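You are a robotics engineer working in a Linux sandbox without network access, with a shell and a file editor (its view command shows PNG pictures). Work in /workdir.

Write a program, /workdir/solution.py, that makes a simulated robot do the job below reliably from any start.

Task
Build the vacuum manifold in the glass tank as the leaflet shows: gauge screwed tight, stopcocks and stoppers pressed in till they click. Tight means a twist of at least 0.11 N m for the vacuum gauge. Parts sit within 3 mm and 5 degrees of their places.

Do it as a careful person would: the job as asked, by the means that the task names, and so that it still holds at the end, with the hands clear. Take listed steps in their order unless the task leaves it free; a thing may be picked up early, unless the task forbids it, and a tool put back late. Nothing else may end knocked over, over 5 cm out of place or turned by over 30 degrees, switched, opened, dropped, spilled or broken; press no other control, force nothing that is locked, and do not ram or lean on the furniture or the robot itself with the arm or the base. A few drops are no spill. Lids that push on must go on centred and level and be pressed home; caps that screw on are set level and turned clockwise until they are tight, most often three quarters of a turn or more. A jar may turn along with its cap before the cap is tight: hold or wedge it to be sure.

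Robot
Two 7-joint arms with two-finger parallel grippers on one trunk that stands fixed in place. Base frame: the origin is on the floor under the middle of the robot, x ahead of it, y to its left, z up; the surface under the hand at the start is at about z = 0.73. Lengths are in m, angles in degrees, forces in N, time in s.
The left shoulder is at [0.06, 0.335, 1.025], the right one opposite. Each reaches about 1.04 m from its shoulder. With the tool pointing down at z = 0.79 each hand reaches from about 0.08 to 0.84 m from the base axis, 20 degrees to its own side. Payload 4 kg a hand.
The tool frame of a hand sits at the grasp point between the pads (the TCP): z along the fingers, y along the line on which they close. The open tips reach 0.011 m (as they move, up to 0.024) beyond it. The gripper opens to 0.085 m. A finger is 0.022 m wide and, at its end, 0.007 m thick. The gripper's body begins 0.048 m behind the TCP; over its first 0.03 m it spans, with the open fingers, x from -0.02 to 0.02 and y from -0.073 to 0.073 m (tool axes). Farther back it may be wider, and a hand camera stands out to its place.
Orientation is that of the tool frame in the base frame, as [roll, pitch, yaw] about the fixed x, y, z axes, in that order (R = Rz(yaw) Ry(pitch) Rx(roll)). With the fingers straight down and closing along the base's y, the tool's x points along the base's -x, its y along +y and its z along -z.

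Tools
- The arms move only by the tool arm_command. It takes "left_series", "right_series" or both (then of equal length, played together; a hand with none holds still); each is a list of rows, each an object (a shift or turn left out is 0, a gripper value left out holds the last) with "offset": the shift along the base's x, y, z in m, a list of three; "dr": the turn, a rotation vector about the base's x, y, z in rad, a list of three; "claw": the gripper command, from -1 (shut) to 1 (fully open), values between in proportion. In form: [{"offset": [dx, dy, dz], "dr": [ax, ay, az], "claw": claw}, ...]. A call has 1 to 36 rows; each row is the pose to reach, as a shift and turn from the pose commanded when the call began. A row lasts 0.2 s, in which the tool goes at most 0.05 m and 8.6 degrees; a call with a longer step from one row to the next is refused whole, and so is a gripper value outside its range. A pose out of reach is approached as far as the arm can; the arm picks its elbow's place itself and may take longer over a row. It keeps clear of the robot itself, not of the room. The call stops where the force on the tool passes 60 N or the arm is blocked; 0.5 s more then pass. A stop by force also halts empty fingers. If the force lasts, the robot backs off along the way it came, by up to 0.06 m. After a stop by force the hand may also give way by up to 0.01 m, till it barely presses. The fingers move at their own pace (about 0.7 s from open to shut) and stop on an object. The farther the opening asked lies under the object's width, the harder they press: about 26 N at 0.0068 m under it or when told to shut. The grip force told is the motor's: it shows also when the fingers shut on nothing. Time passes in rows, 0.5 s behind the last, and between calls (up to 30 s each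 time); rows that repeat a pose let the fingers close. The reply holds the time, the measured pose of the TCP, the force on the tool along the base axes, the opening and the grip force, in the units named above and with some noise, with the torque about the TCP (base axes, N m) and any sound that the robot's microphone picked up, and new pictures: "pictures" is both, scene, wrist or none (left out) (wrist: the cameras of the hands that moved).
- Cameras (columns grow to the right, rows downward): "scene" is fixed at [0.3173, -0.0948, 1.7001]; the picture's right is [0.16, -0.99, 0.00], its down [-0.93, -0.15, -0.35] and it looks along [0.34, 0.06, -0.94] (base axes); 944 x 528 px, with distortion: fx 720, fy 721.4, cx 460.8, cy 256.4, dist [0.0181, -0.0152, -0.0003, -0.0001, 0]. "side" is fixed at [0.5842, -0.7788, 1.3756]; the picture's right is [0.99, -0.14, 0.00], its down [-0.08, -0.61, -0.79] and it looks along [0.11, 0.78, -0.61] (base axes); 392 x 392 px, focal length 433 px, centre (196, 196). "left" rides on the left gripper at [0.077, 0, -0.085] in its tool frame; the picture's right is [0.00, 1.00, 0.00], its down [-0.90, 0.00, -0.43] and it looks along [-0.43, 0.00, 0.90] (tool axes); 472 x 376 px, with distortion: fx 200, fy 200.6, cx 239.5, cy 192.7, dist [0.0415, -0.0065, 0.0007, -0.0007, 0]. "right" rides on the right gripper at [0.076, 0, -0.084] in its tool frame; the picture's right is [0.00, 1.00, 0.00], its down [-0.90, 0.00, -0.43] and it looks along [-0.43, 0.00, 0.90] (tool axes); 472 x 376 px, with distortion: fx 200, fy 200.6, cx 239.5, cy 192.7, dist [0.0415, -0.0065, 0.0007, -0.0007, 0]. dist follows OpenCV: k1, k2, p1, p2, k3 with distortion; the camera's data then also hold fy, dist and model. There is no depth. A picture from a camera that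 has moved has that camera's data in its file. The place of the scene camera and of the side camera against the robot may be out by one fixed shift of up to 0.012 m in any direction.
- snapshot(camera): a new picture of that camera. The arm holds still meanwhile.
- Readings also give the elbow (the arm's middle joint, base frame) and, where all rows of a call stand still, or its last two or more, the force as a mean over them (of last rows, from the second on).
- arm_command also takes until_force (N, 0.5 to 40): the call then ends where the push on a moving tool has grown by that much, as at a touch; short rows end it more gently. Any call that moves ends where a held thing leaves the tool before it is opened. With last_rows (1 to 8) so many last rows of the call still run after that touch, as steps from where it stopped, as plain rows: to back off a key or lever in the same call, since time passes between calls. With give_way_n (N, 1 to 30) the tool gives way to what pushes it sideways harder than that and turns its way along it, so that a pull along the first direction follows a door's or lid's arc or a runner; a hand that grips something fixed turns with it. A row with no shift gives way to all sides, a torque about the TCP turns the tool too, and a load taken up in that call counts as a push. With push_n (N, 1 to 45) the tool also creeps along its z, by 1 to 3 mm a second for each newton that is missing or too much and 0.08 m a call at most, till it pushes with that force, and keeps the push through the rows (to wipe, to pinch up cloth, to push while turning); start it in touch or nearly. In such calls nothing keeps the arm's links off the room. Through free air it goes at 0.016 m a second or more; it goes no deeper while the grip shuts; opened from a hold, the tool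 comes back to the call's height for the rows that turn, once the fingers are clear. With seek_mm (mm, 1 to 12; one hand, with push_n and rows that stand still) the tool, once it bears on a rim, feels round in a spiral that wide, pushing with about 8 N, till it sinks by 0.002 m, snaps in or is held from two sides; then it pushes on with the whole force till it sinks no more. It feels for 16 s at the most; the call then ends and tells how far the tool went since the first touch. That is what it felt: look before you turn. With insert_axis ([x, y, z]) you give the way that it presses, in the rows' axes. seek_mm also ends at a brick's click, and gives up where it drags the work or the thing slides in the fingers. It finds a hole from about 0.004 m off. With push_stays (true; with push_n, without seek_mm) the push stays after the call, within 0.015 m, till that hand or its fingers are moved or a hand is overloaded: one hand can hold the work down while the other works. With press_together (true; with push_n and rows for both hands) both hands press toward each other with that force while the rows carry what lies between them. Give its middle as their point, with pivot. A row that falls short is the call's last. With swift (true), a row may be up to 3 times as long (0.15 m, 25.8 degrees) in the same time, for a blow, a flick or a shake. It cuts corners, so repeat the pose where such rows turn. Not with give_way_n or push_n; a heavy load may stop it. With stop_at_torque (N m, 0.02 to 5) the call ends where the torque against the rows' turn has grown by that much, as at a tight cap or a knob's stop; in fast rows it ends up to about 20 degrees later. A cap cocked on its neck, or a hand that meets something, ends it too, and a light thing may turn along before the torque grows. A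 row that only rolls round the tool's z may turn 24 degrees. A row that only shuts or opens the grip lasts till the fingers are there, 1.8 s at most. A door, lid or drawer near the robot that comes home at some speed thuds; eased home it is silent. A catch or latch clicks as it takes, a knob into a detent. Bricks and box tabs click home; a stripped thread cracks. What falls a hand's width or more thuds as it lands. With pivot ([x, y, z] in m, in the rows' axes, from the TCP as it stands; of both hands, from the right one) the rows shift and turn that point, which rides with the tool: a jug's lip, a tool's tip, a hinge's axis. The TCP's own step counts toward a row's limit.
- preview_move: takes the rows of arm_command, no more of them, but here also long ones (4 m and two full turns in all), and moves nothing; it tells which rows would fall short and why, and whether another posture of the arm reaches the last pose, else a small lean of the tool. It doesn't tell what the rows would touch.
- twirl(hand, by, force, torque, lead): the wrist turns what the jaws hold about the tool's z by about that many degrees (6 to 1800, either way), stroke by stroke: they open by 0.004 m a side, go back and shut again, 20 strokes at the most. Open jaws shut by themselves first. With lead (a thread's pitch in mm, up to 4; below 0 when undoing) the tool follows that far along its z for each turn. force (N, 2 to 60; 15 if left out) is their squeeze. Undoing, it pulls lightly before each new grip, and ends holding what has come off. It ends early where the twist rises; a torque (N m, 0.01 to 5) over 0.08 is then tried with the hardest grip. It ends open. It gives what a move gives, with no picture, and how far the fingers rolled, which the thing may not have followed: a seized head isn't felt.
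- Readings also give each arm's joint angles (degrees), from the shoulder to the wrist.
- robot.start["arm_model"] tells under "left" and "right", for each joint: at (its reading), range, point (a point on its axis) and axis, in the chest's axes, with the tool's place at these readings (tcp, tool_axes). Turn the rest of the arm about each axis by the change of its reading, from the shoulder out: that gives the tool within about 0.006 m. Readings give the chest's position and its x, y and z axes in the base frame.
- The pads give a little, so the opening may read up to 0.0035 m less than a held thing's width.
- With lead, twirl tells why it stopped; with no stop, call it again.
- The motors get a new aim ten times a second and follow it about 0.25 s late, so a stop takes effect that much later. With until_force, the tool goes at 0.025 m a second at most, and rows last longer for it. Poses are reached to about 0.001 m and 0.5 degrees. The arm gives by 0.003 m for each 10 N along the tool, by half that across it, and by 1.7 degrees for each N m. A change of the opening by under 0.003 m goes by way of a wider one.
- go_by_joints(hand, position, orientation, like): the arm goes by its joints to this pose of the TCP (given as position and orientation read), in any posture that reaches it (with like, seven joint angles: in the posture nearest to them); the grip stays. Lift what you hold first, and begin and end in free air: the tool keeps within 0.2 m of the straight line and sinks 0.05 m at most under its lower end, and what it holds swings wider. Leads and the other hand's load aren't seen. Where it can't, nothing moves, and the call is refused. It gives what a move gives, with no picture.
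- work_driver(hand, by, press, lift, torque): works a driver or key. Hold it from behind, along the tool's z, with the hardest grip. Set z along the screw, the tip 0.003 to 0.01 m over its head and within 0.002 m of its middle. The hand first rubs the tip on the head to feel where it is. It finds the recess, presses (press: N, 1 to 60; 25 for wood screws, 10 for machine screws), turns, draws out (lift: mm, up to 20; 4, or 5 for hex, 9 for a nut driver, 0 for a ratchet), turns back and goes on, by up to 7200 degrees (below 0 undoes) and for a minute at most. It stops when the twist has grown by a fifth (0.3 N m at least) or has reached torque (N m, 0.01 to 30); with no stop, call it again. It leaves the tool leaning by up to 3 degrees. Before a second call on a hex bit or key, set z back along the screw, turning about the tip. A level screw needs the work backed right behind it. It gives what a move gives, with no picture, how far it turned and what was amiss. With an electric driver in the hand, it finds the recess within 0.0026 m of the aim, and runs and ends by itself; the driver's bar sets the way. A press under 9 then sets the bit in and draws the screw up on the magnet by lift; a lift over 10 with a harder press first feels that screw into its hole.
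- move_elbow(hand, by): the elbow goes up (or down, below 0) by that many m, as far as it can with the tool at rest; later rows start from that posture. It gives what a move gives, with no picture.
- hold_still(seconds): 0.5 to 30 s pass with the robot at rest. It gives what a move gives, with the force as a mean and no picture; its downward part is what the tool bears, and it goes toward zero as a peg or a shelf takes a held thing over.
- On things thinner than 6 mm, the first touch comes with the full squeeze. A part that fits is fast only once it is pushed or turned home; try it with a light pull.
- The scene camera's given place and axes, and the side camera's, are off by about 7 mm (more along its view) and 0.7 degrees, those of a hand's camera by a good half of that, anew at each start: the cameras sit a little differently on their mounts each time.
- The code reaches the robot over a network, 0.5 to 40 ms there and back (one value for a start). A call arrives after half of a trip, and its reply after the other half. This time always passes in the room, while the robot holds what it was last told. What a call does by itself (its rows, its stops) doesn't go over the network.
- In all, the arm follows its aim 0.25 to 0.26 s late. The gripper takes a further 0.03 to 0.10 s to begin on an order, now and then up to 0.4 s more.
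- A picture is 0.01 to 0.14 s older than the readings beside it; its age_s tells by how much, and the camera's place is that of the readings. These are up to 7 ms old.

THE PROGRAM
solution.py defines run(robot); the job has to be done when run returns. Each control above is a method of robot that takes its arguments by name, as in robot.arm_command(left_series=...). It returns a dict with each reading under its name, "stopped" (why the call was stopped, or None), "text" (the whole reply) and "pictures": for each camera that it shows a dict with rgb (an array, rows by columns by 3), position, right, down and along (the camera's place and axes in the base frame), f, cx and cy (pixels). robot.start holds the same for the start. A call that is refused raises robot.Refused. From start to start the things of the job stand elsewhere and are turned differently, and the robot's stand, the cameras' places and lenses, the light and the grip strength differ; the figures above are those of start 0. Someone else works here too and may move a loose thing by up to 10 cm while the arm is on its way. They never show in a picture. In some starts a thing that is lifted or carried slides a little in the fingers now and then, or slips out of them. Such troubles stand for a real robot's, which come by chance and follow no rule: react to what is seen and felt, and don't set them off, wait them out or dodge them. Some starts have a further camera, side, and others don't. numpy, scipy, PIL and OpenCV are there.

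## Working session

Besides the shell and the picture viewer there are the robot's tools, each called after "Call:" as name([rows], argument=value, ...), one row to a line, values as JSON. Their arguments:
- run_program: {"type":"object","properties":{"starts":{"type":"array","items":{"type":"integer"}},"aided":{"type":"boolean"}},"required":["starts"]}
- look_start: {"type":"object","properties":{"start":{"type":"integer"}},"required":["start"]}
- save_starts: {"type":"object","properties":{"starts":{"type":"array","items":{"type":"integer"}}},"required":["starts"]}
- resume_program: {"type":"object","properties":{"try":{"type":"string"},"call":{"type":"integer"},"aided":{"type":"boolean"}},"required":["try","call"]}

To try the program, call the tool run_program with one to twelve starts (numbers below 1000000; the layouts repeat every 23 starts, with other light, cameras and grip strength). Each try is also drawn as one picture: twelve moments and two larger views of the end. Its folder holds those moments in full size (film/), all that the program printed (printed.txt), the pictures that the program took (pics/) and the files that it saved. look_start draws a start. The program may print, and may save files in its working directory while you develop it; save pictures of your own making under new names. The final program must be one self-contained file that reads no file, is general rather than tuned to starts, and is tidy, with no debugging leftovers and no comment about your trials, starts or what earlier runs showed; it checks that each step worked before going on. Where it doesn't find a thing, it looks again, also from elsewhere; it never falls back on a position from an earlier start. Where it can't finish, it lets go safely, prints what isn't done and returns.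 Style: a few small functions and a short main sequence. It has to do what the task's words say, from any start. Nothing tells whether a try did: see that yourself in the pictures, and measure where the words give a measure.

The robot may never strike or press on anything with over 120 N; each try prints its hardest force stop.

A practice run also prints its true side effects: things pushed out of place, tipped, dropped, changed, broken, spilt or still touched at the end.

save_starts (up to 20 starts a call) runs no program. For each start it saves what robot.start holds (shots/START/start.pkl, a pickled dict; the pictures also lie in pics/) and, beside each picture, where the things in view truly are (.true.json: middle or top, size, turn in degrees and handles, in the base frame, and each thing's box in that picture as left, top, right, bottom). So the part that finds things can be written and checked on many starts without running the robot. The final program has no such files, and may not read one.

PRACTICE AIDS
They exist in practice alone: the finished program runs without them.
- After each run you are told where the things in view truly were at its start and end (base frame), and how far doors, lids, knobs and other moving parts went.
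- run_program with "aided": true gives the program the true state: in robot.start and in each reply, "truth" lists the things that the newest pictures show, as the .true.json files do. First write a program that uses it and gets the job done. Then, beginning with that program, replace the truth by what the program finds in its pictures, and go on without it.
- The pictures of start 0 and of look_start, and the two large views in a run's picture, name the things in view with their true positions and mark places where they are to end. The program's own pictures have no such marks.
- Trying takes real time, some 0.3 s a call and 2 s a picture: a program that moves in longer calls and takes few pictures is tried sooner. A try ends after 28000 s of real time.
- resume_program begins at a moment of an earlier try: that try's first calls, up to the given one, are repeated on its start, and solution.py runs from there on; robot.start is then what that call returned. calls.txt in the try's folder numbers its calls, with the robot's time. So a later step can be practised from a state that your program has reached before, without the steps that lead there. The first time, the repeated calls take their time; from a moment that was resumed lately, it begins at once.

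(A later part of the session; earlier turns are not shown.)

View /workdir/pics/m0.png

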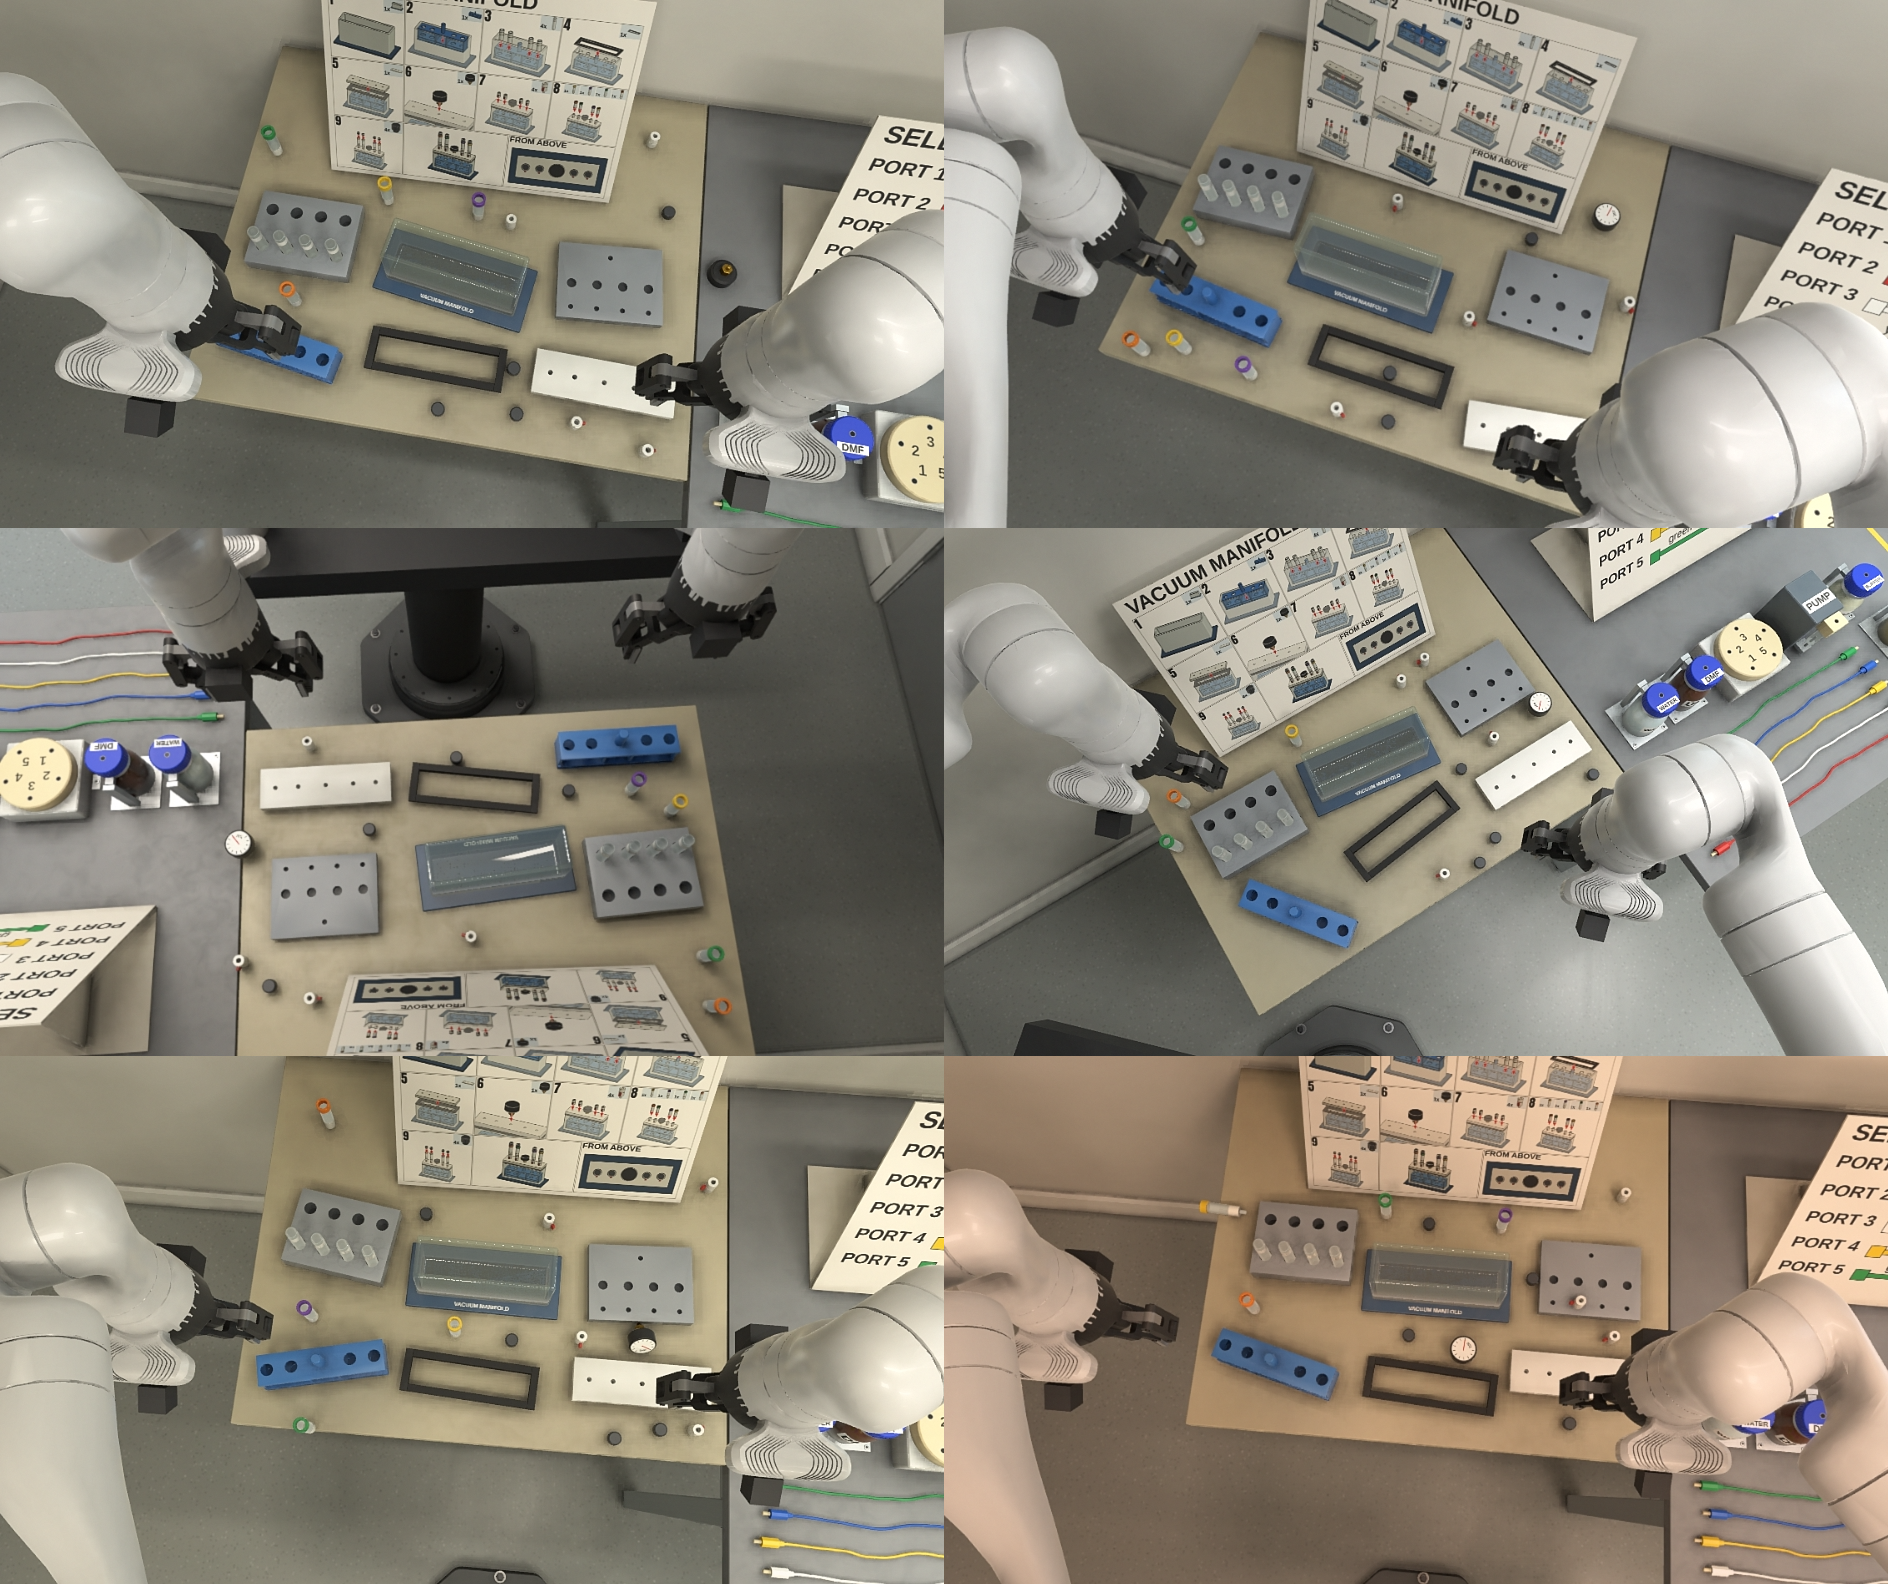

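View /workdir/pics/m1.png

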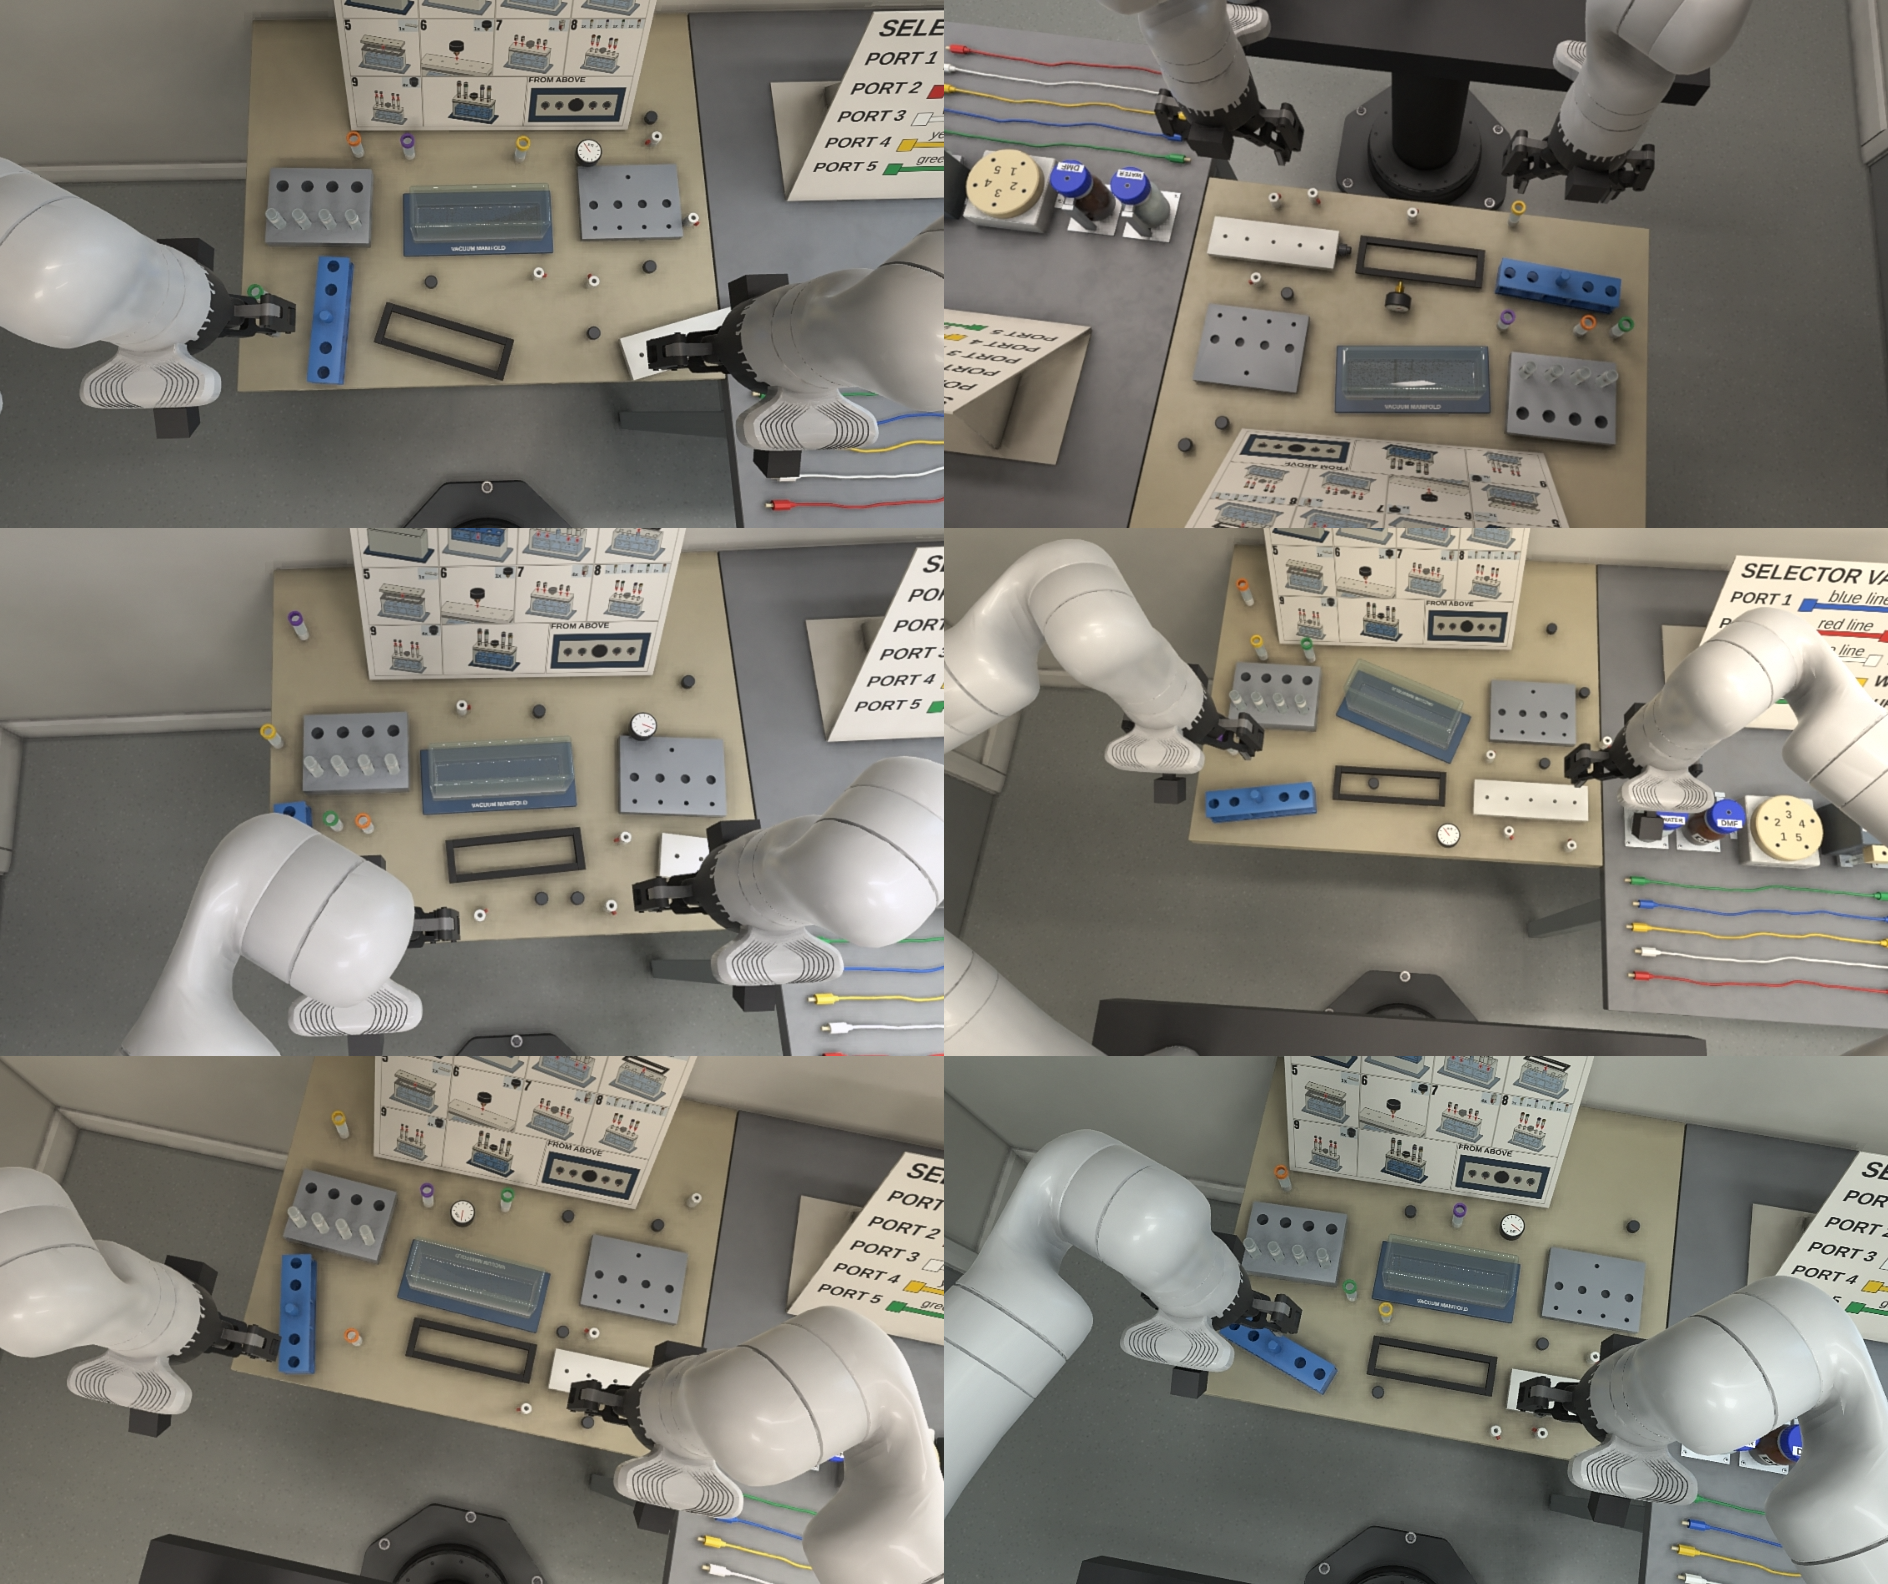

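View /workdir/pics/m2.png

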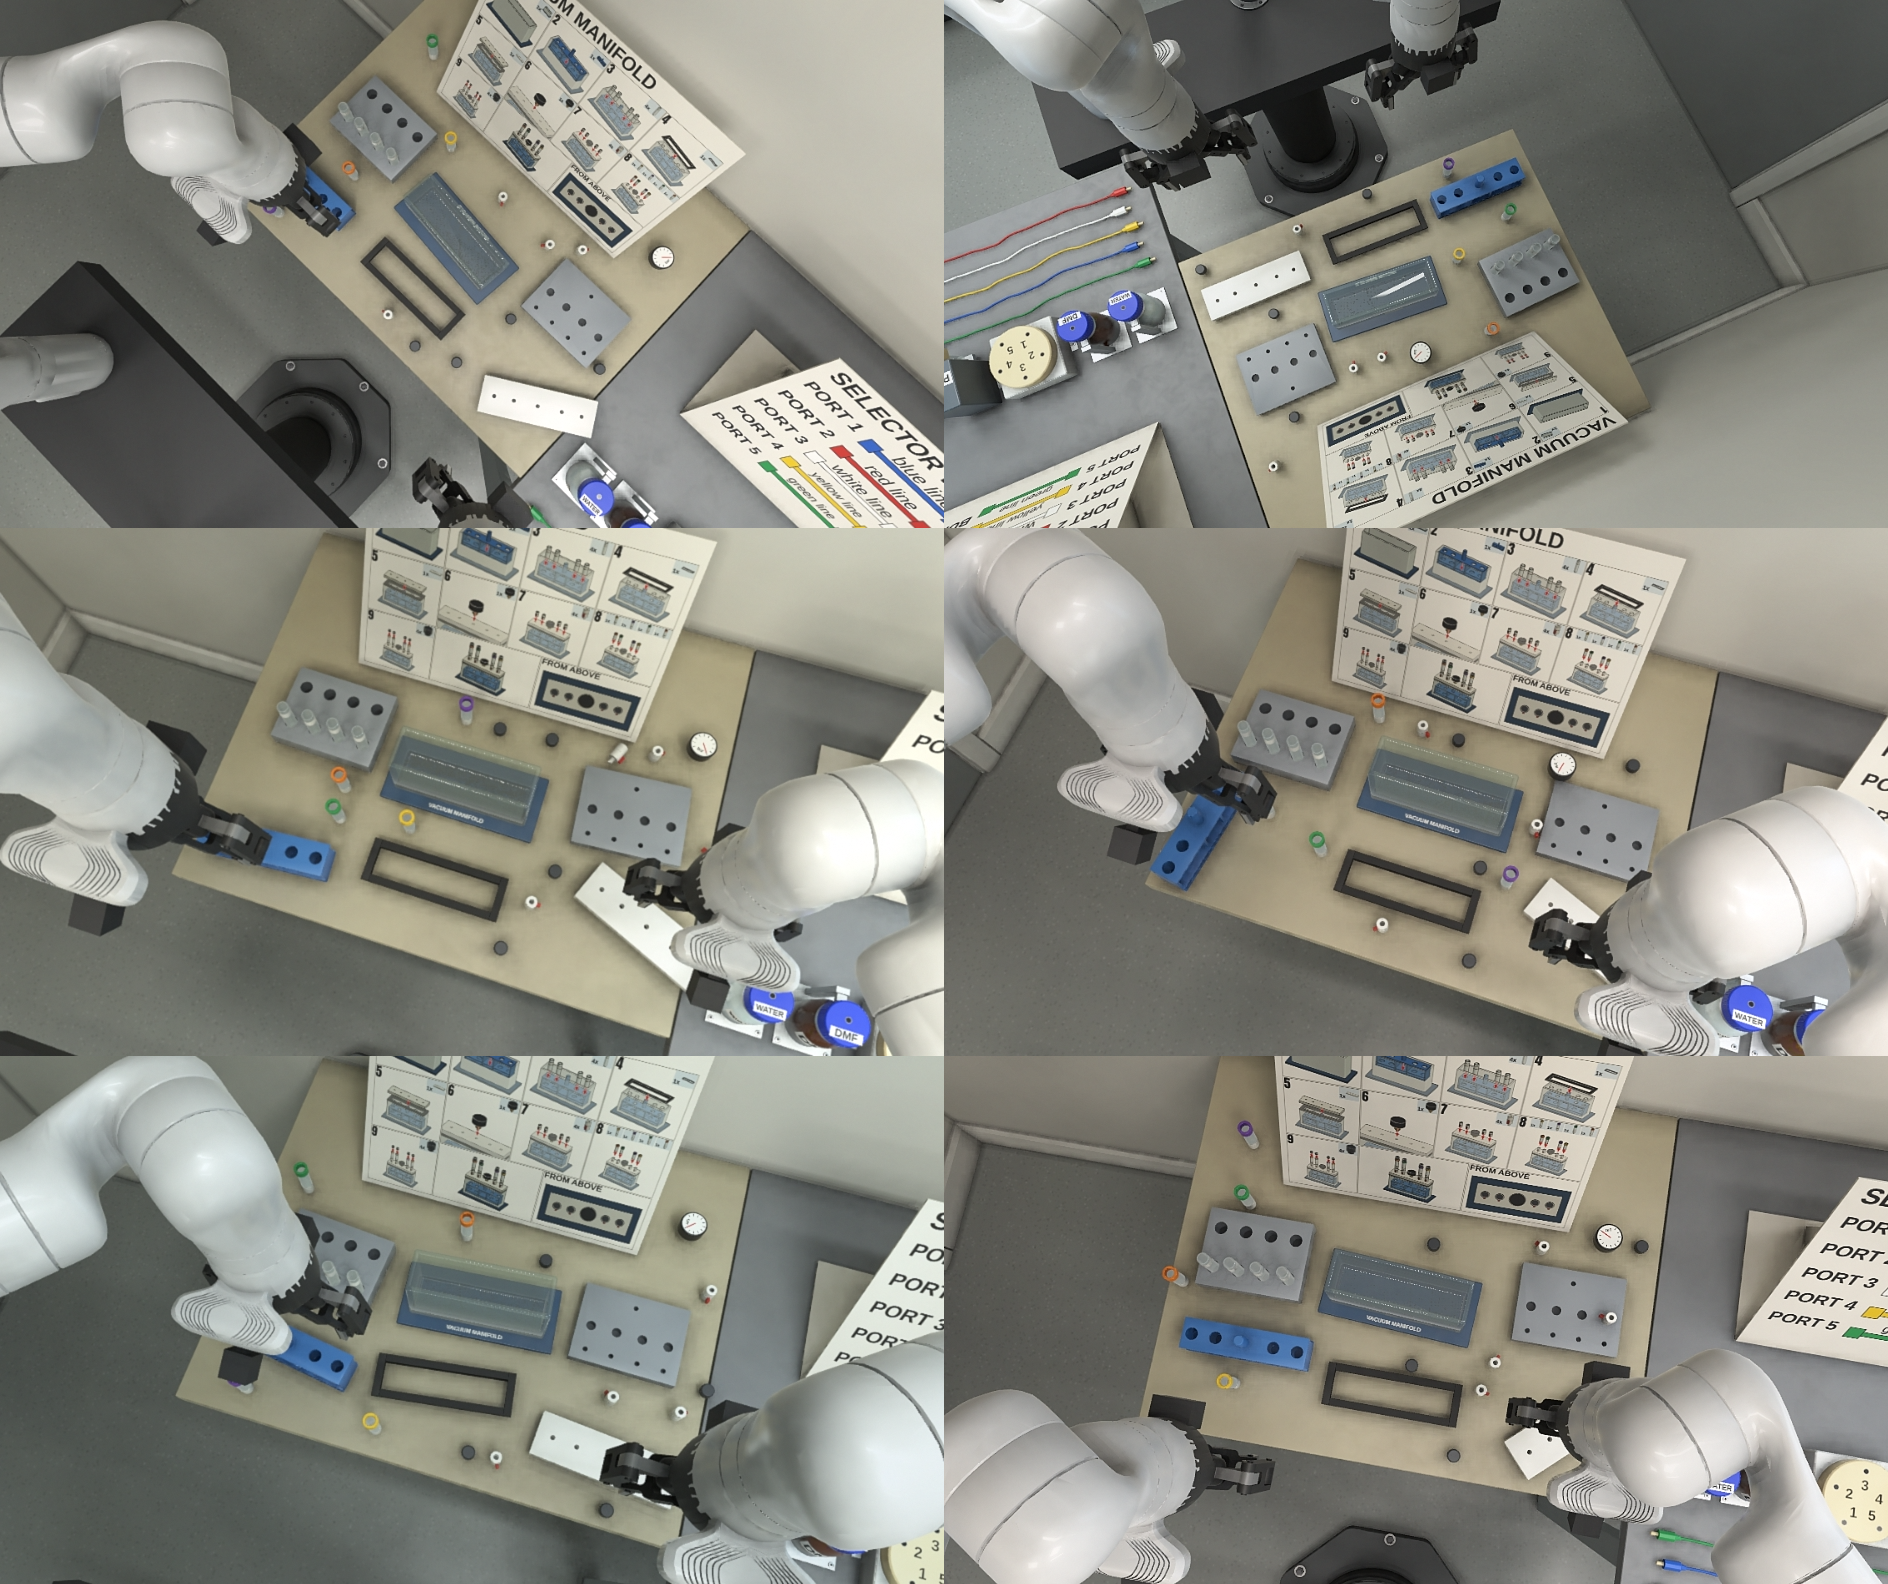

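View /workdir/pics/m3.png

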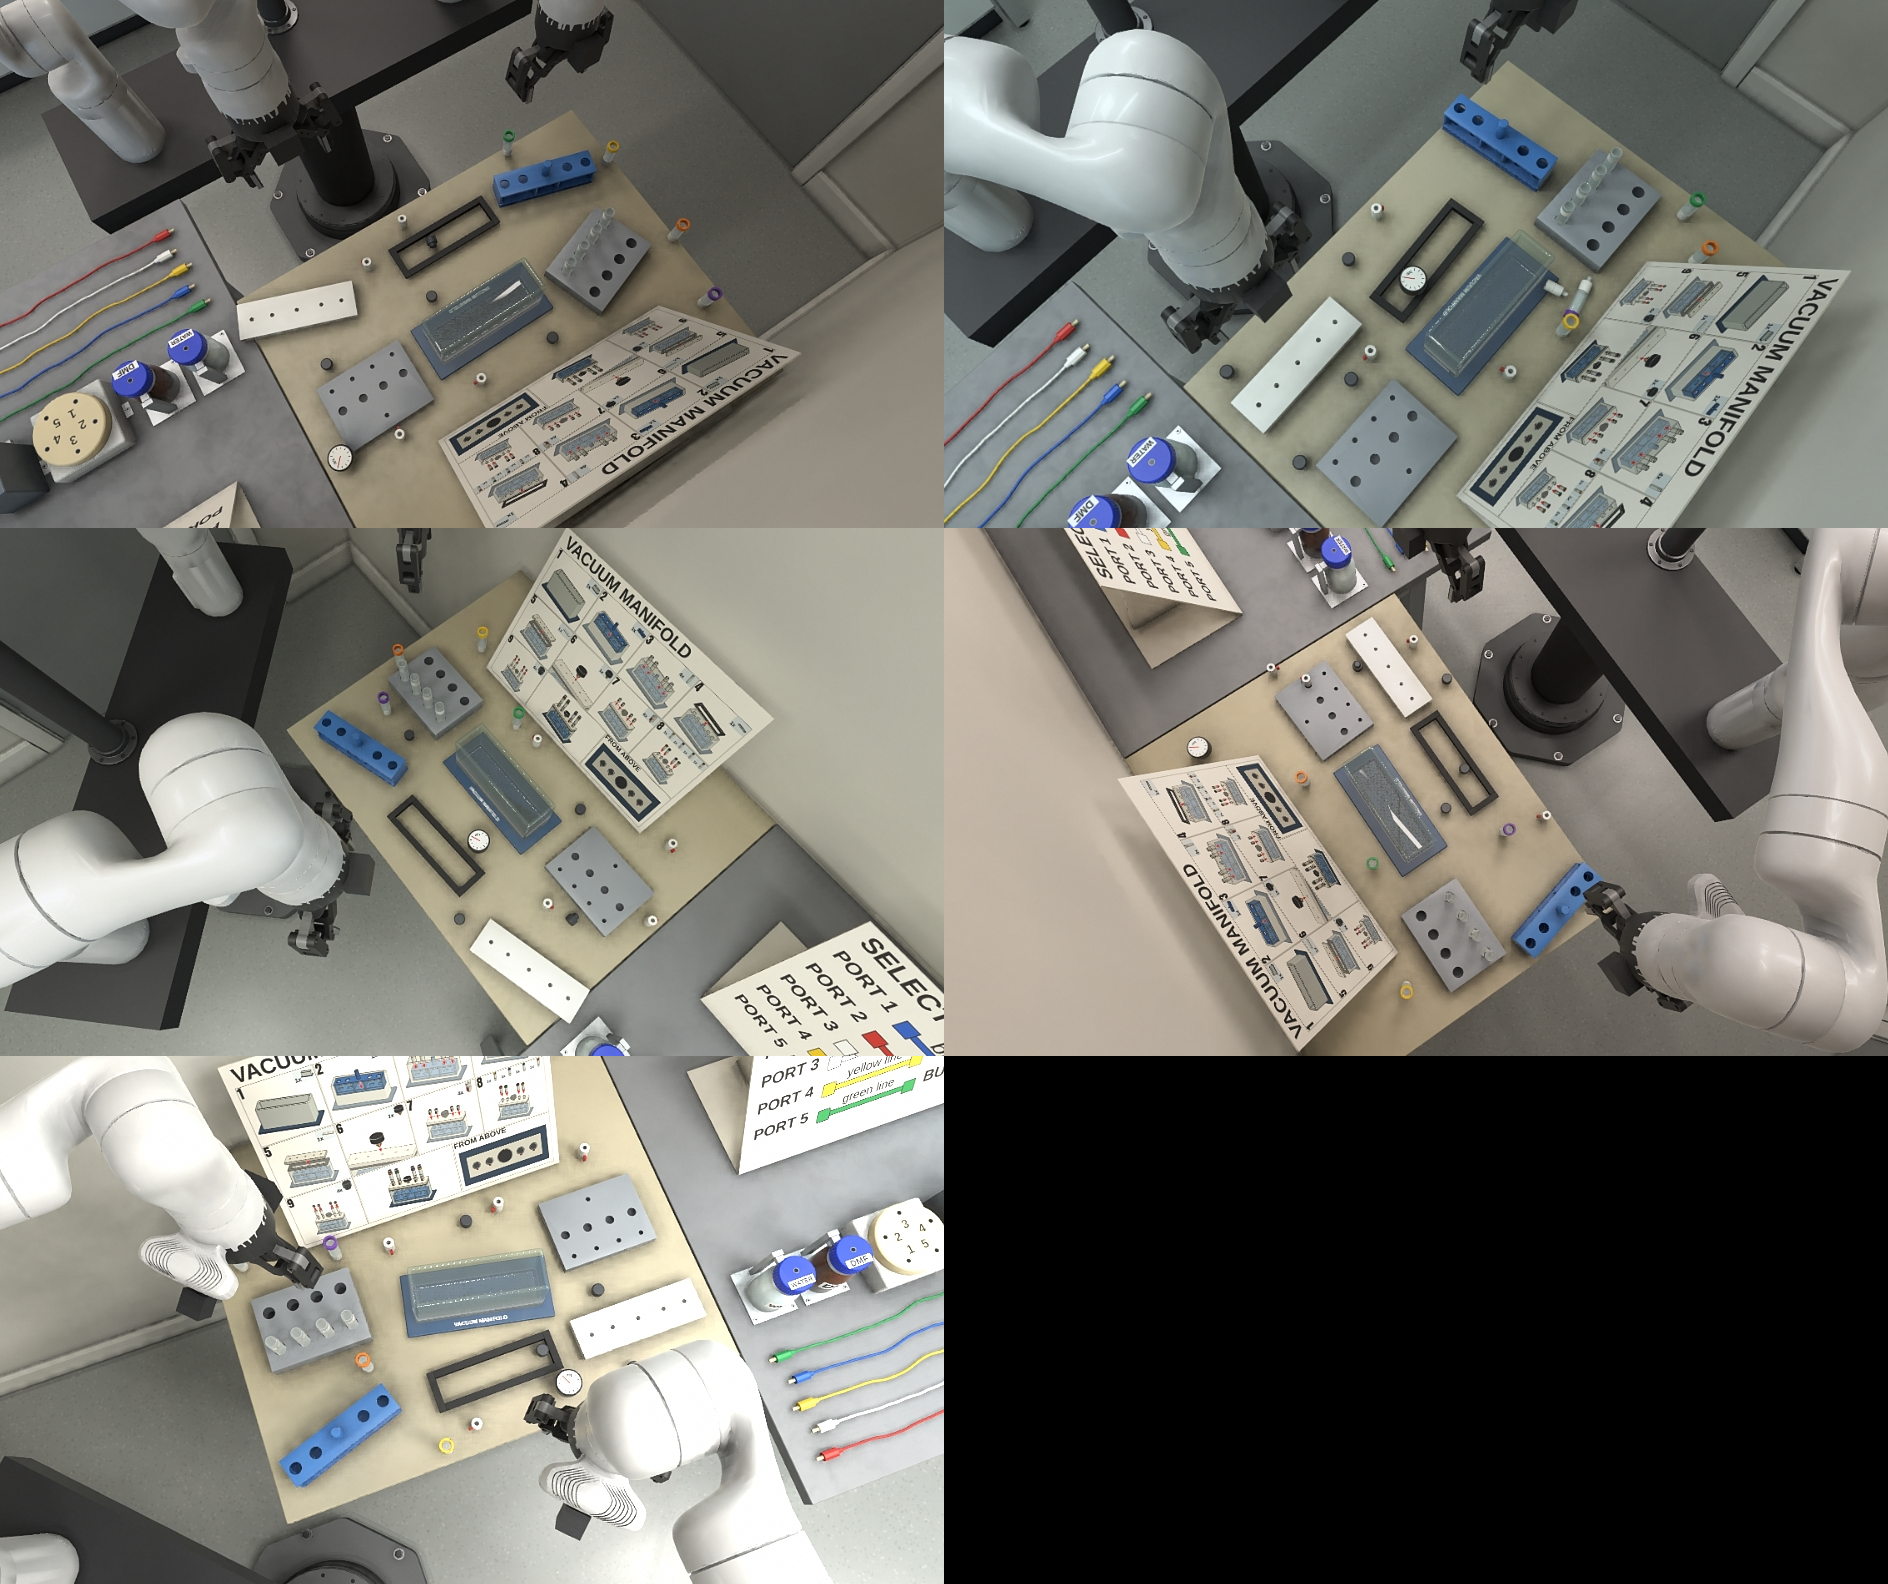

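```bash
cd /workdir; cat > /tmp/ls2.py <<'E'
import json,glob,pickle
for s in range(23):
    th={}
    for c in ['scene','left','right','side']:
        try: d=json.load(open(f'shots/{s}/pics/000_{c}.true.json'))
        except: continue
        for t in d['things']:
            th[(t['name'],tuple(t['centre']))]=t
    o=[]
    for k,t in sorted(th.items()):
        if t['tilt']!=0 or (abs(t['foot_top_z'][0]-0.73)>0.002 and t['name']!='collecting tube') or t['name']=='manifold tank' or (t['name']=='collecting tube' and t['foot_top_z'][0]!=0.734):
            o.append(f"{t['name']} {t['centre']} y{t['yaw']} t{t['tilt']} {t['foot_top_z']}")
    print(s,len(th),' | '.join(o))
E
python3 /tmp/ls2.py
```

```text
0 16 manifold tank [0.643, -0.024, 0.778] y-98.0 t0 [0.73, 0.826] | vacuum gauge [0.71, -0.398, 0.75] y113.0 t180 [0.73, 0.77]
1 16 manifold tank [0.686, 0.151, 0.778] y-92.0 t0 [0.73, 0.826]
2 16 manifold tank [0.654, 0.044, 0.778] y-86.0 t0 [0.73, 0.826]
3 16 manifold tank [0.662, 0.069, 0.778] y-52.0 t0 [0.73, 0.826]
4 16 manifold tank [0.703, 0.084, 0.778] y-91.0 t0 [0.73, 0.826] | vacuum gauge [0.64, -0.141, 0.746] y-80.0 t65 [0.717, 0.774]
5 16 manifold tank [0.705, 0.027, 0.778] y-90.0 t0 [0.73, 0.826] | stopcock [0.69, -0.177, 0.753] y-179.0 t0 [0.737, 0.77] | yellow cartridge [0.796, 0.362, 0.738] y-5.0 t92 [0.724, 0.752]
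6 16 manifold tank [0.655, 0.027, 0.778] y-90.0 t0 [0.73, 0.826]
7 16 cartridge stopper [0.516, -0.088, 0.739] y-179.0 t90 [0.726, 0.751] | manifold tank [0.695, 0.036, 0.778] y97.0 t0 [0.73, 0.826] | vacuum gauge [0.578, 0.002, 0.749] y90.0 t90 [0.723, 0.775]
8 16 manifold tank [0.646, 0.044, 0.778] y-89.0 t0 [0.73, 0.826]
9 16 manifold tank [0.662, 0.028, 0.778] y70.0 t0 [0.73, 0.826]
10 16 manifold tank [0.621, 0.089, 0.778] y87.0 t0 [0.73, 0.826]
11 16 manifold tank [0.655, 0.027, 0.778] y-90.0 t0 [0.73, 0.826]
12 16 manifold tank [0.633, 0.034, 0.778] y85.0 t0 [0.73, 0.826]
13 16 manifold tank [0.63, 0.008, 0.778] y-94.0 t0 [0.73, 0.826]
14 16 manifold tank [0.656, -0.022, 0.778] y-90.0 t0 [0.73, 0.826] | stopcock [0.765, -0.214, 0.736] y66.0 t90 [0.725, 0.748]
15 16 manifold tank [0.661, 0.074, 0.778] y-90.0 t0 [0.73, 0.826]
16 16 manifold tank [0.661, 0.062, 0.778] y-85.0 t0 [0.73, 0.826]
17 16 manifold tank [0.657, 0.04, 0.778] y-94.0 t0 [0.73, 0.826]
18 16 manifold tank [0.667, 0.011, 0.778] y-90.0 t0 [0.73, 0.826]
19 16 manifold tank [0.655, 0.027, 0.778] y-90.0 t0 [0.73, 0.826] | purple cartridge [0.741, 0.132, 0.739] y-167.0 t89 [0.725, 0.752] | stopcock [0.71, 0.118, 0.74] y-76.0 t88 [0.73, 0.751]
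20 16 manifold tank [0.656, -0.013, 0.778] y-45.0 t0 [0.73, 0.826]
21 16 manifold tank [0.652, 0.118, 0.778] y-90.0 t0 [0.73, 0.826]
22 16 manifold tank [0.653, -0.037, 0.778] y-57.0 t0 [0.73, 0.826]
```

```bash
cd /workdir; cat > /tmp/lf.py <<'E'
import cv2,numpy as np,pickle
# rectify the leaflets against start 0's
ref=cv2.imread('shots/0/pics/000_scene.png')
sift=cv2.SIFT_create(contrastThreshold=0.02)
r=cv2.resize(ref,None,fx=2,fy=2,interpolation=cv2.INTER_CUBIC)
m=np.zeros(r.shape[:2],np.uint8); m[0:380,660:1280]=255
k0,d0=sift.detectAndCompute(r,m)
out=[]
for s in range(23):
    im=cv2.resize(cv2.imread(f'shots/{s}/pics/000_scene.png'),None,fx=2,fy=2,interpolation=cv2.INTER_CUBIC)
    k,d=sift.detectAndCompute(im,None)
    mt=[a for a,b in cv2.BFMatcher().knnMatch(d0,d,k=2) if a.distance<0.8*b.distance]
    H,inl=cv2.findHomography(np.float32([k[a.trainIdx].pt for a in mt]),np.float32([k0[a.queryIdx].pt for a in mt]),cv2.RANSAC,3)
    S=np.array([[2.,0,-2*840],[0,2,-2*160],[0,0,1]])
    w=cv2.warpPerspective(im,S@H,(840,440),flags=cv2.INTER_CUBIC)
    w=np.hstack([w[180:400,40:300],w[20:240,560:800]])
    h=cv2.cvtColor(w,cv2.COLOR_BGR2LAB).astype(float); h[...,1:]=(h[...,1:]-np.median(h[...,1:],axis=(0,1)))*2.5+128
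    w=cv2.cvtColor(h.clip(0,255).astype(np.uint8),cv2.COLOR_LAB2BGR)
    cv2.putText(w,f'{s}',(5,20),0,0.7,(0,0,255),2); out.append(w)
out.append(out[0]*0)
cv2.imwrite('pics/a.png',np.vstack([np.hstack(out[i:i+4]) for i in range(0,24,4)]))
E
python3 /tmp/lf.py
```

```text
(no output)
```

View /workdir/pics/a.png

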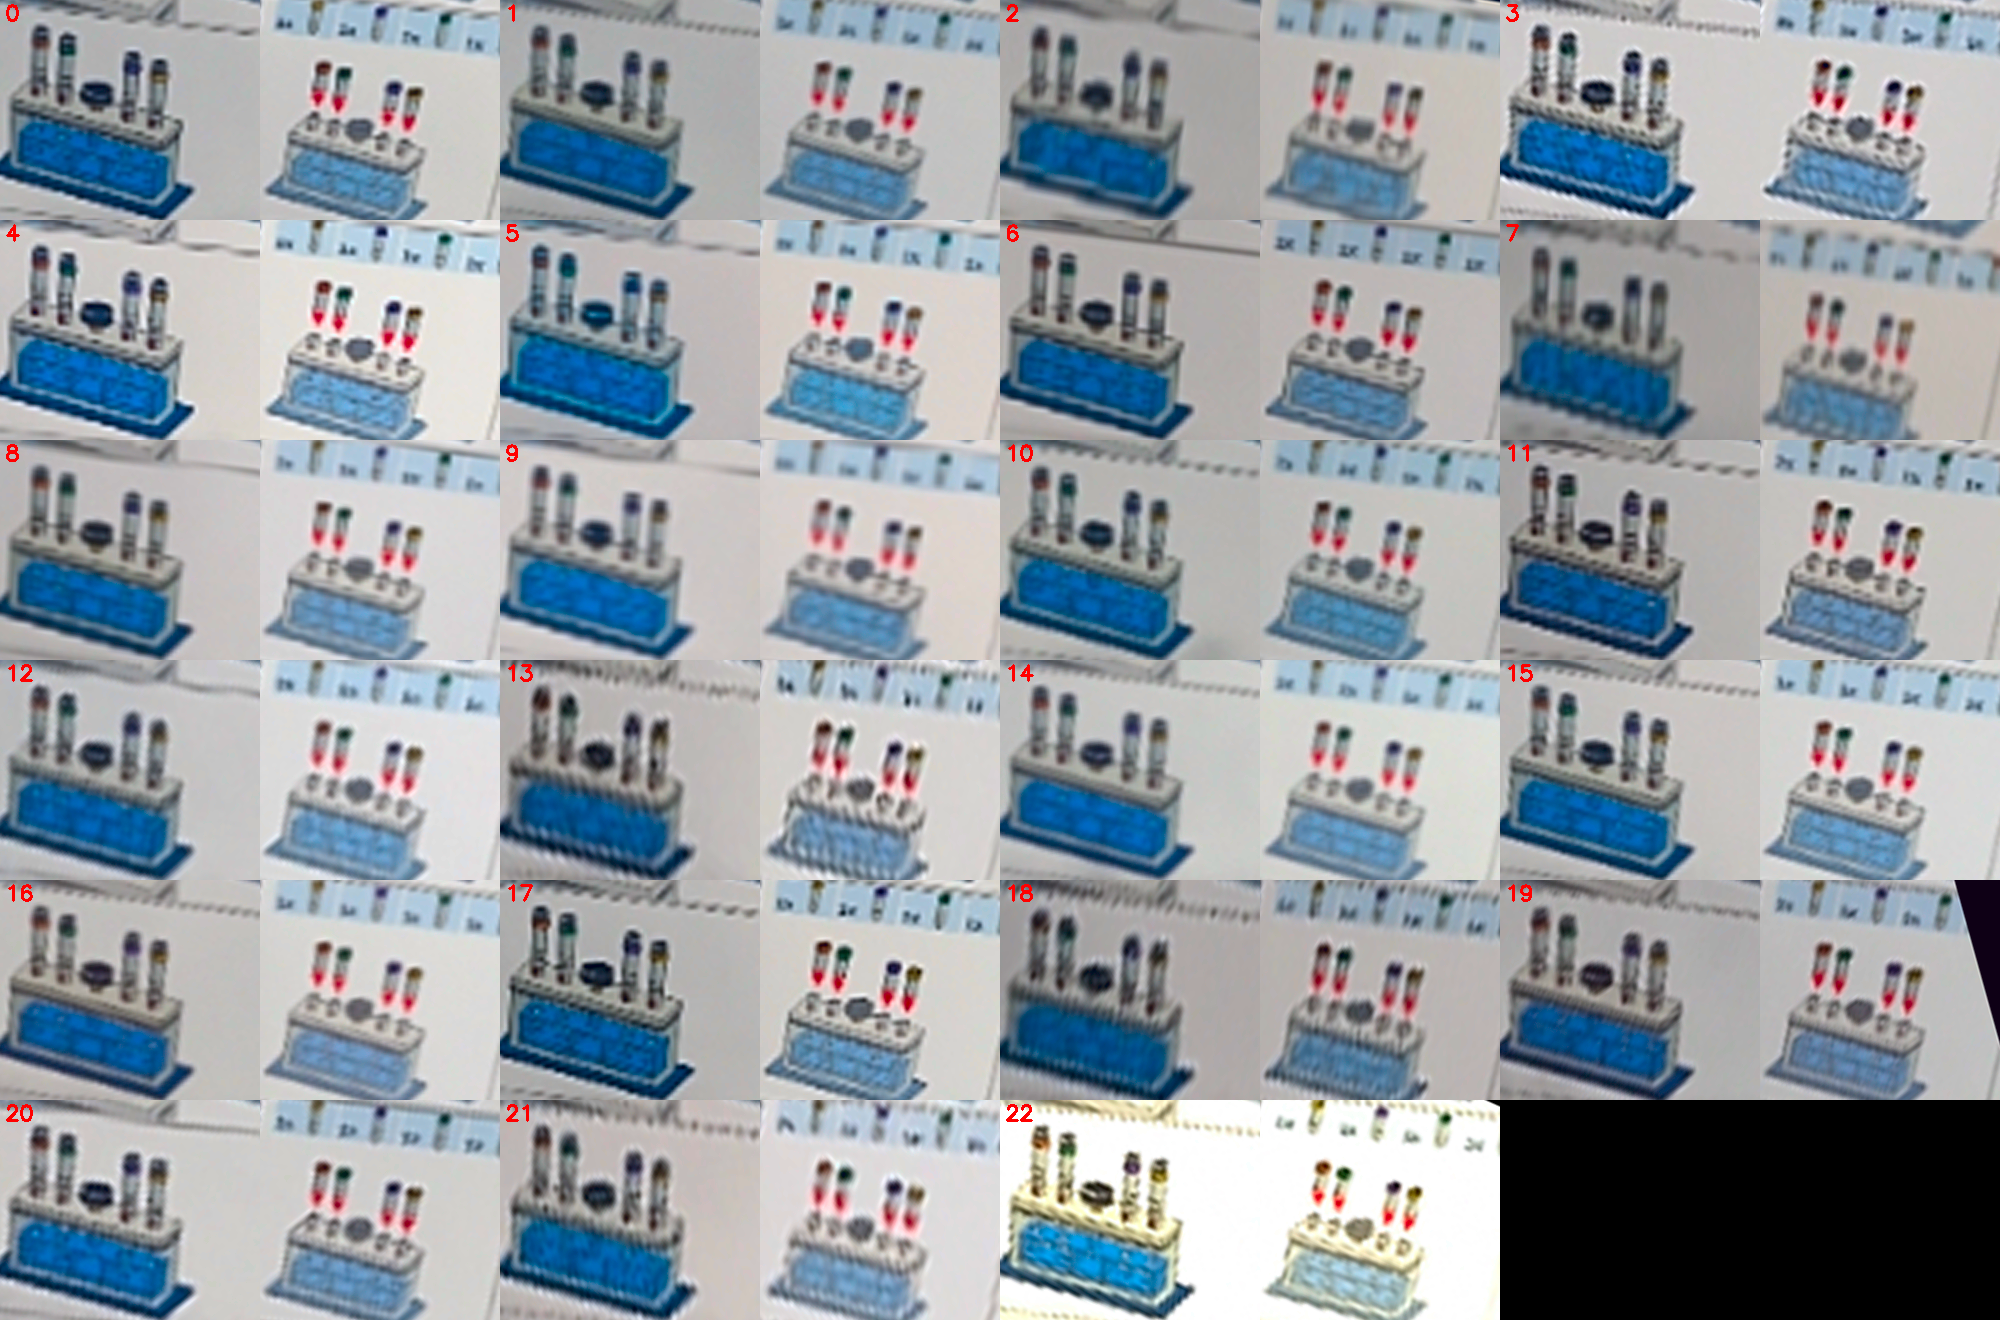

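```bash
mkdir -p /workdir/dev; cd /workdir/dev; cat > base0.py <<'E'
import numpy as np, cv2, time, pickle
from scipy.spatial.transform import Rotation as Rot
def unit(v): v=np.asarray(v,float); return v/np.linalg.norm(v)
class Bot:
    def __init__(s,robot):
        s.r=robot; s.last=dict(robot.start); s.cmd={h:s.pose(h) for h in('left','right')}; s.shots=[]
    def pose(s,h):
        return np.array(s.last[h+'_position']),Rot.from_euler('xyz',s.last[h+'_orientation'],degrees=True).as_matrix()
    def upd(s,r): s.last.update(r); return r
    def move(s,h,p,R=None,claw=None,step=0.04,rstep=8,hold=0,**kw):
        p0,R0=s.cmd[h]; p=np.asarray(p,float); R=R0 if R is None else R
        d=p-p0; rv=Rot.from_matrix(R@R0.T).as_rotvec()
        n=max(1,int(np.ceil(max(np.linalg.norm(d)/step,np.degrees(np.linalg.norm(rv))/rstep))))
        if n+hold>36:
            s.move(h,p0+d/2,Rot.from_rotvec(rv/2).as_matrix()@R0,claw,step,rstep); return s.move(h,p,R,claw,step,rstep,hold,**kw)
        rows=[{'offset':list(d*min(1,i/n)),'dr':list(rv*min(1,i/n))} for i in range(1,n+1+hold)]
        if claw is not None: rows[0]['claw']=claw
        r=s.upd(s.r.arm_command(**{h+'_series':rows},**kw))
        pm,Rm=s.pose(h); e=np.linalg.norm(pm-p)
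        if r['stopped'] or e>0.004:
            print('!!',h,'stopped',r['stopped'],'err',e); s.cmd[h]=(pm,Rm)
        else: s.cmd[h]=(p,R)
        return r
    def snap(s,c,tag=''):
        r=s.upd(s.r.snapshot(camera=c)); pic=r['pictures'][c]
        s.shots.append(dict(pic,tag=tag,cam=c,state={k:v for k,v in s.last.items() if k not in('pictures','text','arm_model')}))
        return pic
    def save(s): pickle.dump(s.shots,open('shots.pkl','wb'))
def toolR(z,x):
    z=unit(z); x=unit(np.array(x,float)-z*np.dot(x,z)); return np.column_stack([x,np.cross(z,x),z])
CAMP=np.array([0.077,0,-0.085]); CAMR=np.array([[0,1,0],[-0.9026,0,-0.4306],[-0.4306,0,0.9026]]).T
def viewpose(campos,target,side):
    """tool pose with camera at campos looking at target; side = where picture's up points"""
    a=unit(np.array(target)-campos); up=unit(np.array(side)-a*np.dot(side,a)); d=-up; r=np.cross(d,a)
    R=np.column_stack([r,d,a])@CAMR.T
    return np.array(campos)-R@CAMP,R
E
cat > e1.py <<'E'
def run(robot):
    b=Bot(robot); t=time.time()
    r=b.move('left',[0.42,0.25,1.0]); print(r['text']); print(r.keys())
    r=b.move('right',[0.42,-0.2,1.0])
    pr=robot.preview_move(left_series=[{'offset':[0.5,0,0]}]); print(pr)
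    pr=robot.preview_move(left_series=[{'offset':[0,0,0],'dr':[0,0,3.0]}]); print(pr['text'])
    pr=robot.preview_move(left_series=[{'offset':[0,0,0],'dr':[0,0,-3.0]}]); print(pr['text'])
    # right hand looks at left hand
    b.move('right',[0.45,-0.02,1.03],toolR([0,0.8,-0.6],[0,-0.6,-0.8])); print(b.last['text'])
    b.snap('right','hand'); b.snap('side'); b.snap('scene')
    b.move('left',[0.45,0.22,1.0],toolR([0,0,-1],[0,1,0]),claw=1); print(b.last['text'])
    b.snap('right','hand'); b.snap('left','open')
    b.move('left',[0.45,0.22,1.0],claw=-1,hold=5); print(b.last['text'])
    b.snap('right','hand'); b.snap('left','shut')
    b.move('left',[0.45,0.22,1.0],claw=-0.4,hold=5); print(b.last['text'])
    b.snap('right','hand'); b.snap('left','30')
    b.move('right',[0.40,-0.3,1.05],toolR([0,0,-1],[-1,0,0]))
    b.move('left',[0.45,0.22,1.0],toolR([0,0,-1],[-1,0,0]),claw=1)
    for y in (0.14,0.03,-0.07):
        b.move('left',[0.76,y,0.90],toolR([0.6,0,-0.8],[-1,0,0])); b.snap('left','leaf'); print(b.last['left_joint angles'])
    b.move('left',[0.6,0.1,1.0])
    b.save(); print('real',time.time()-t,b.last['time_s'])
E
cat base0.py e1.py > ../solution.py
```

```text
(no output)
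```

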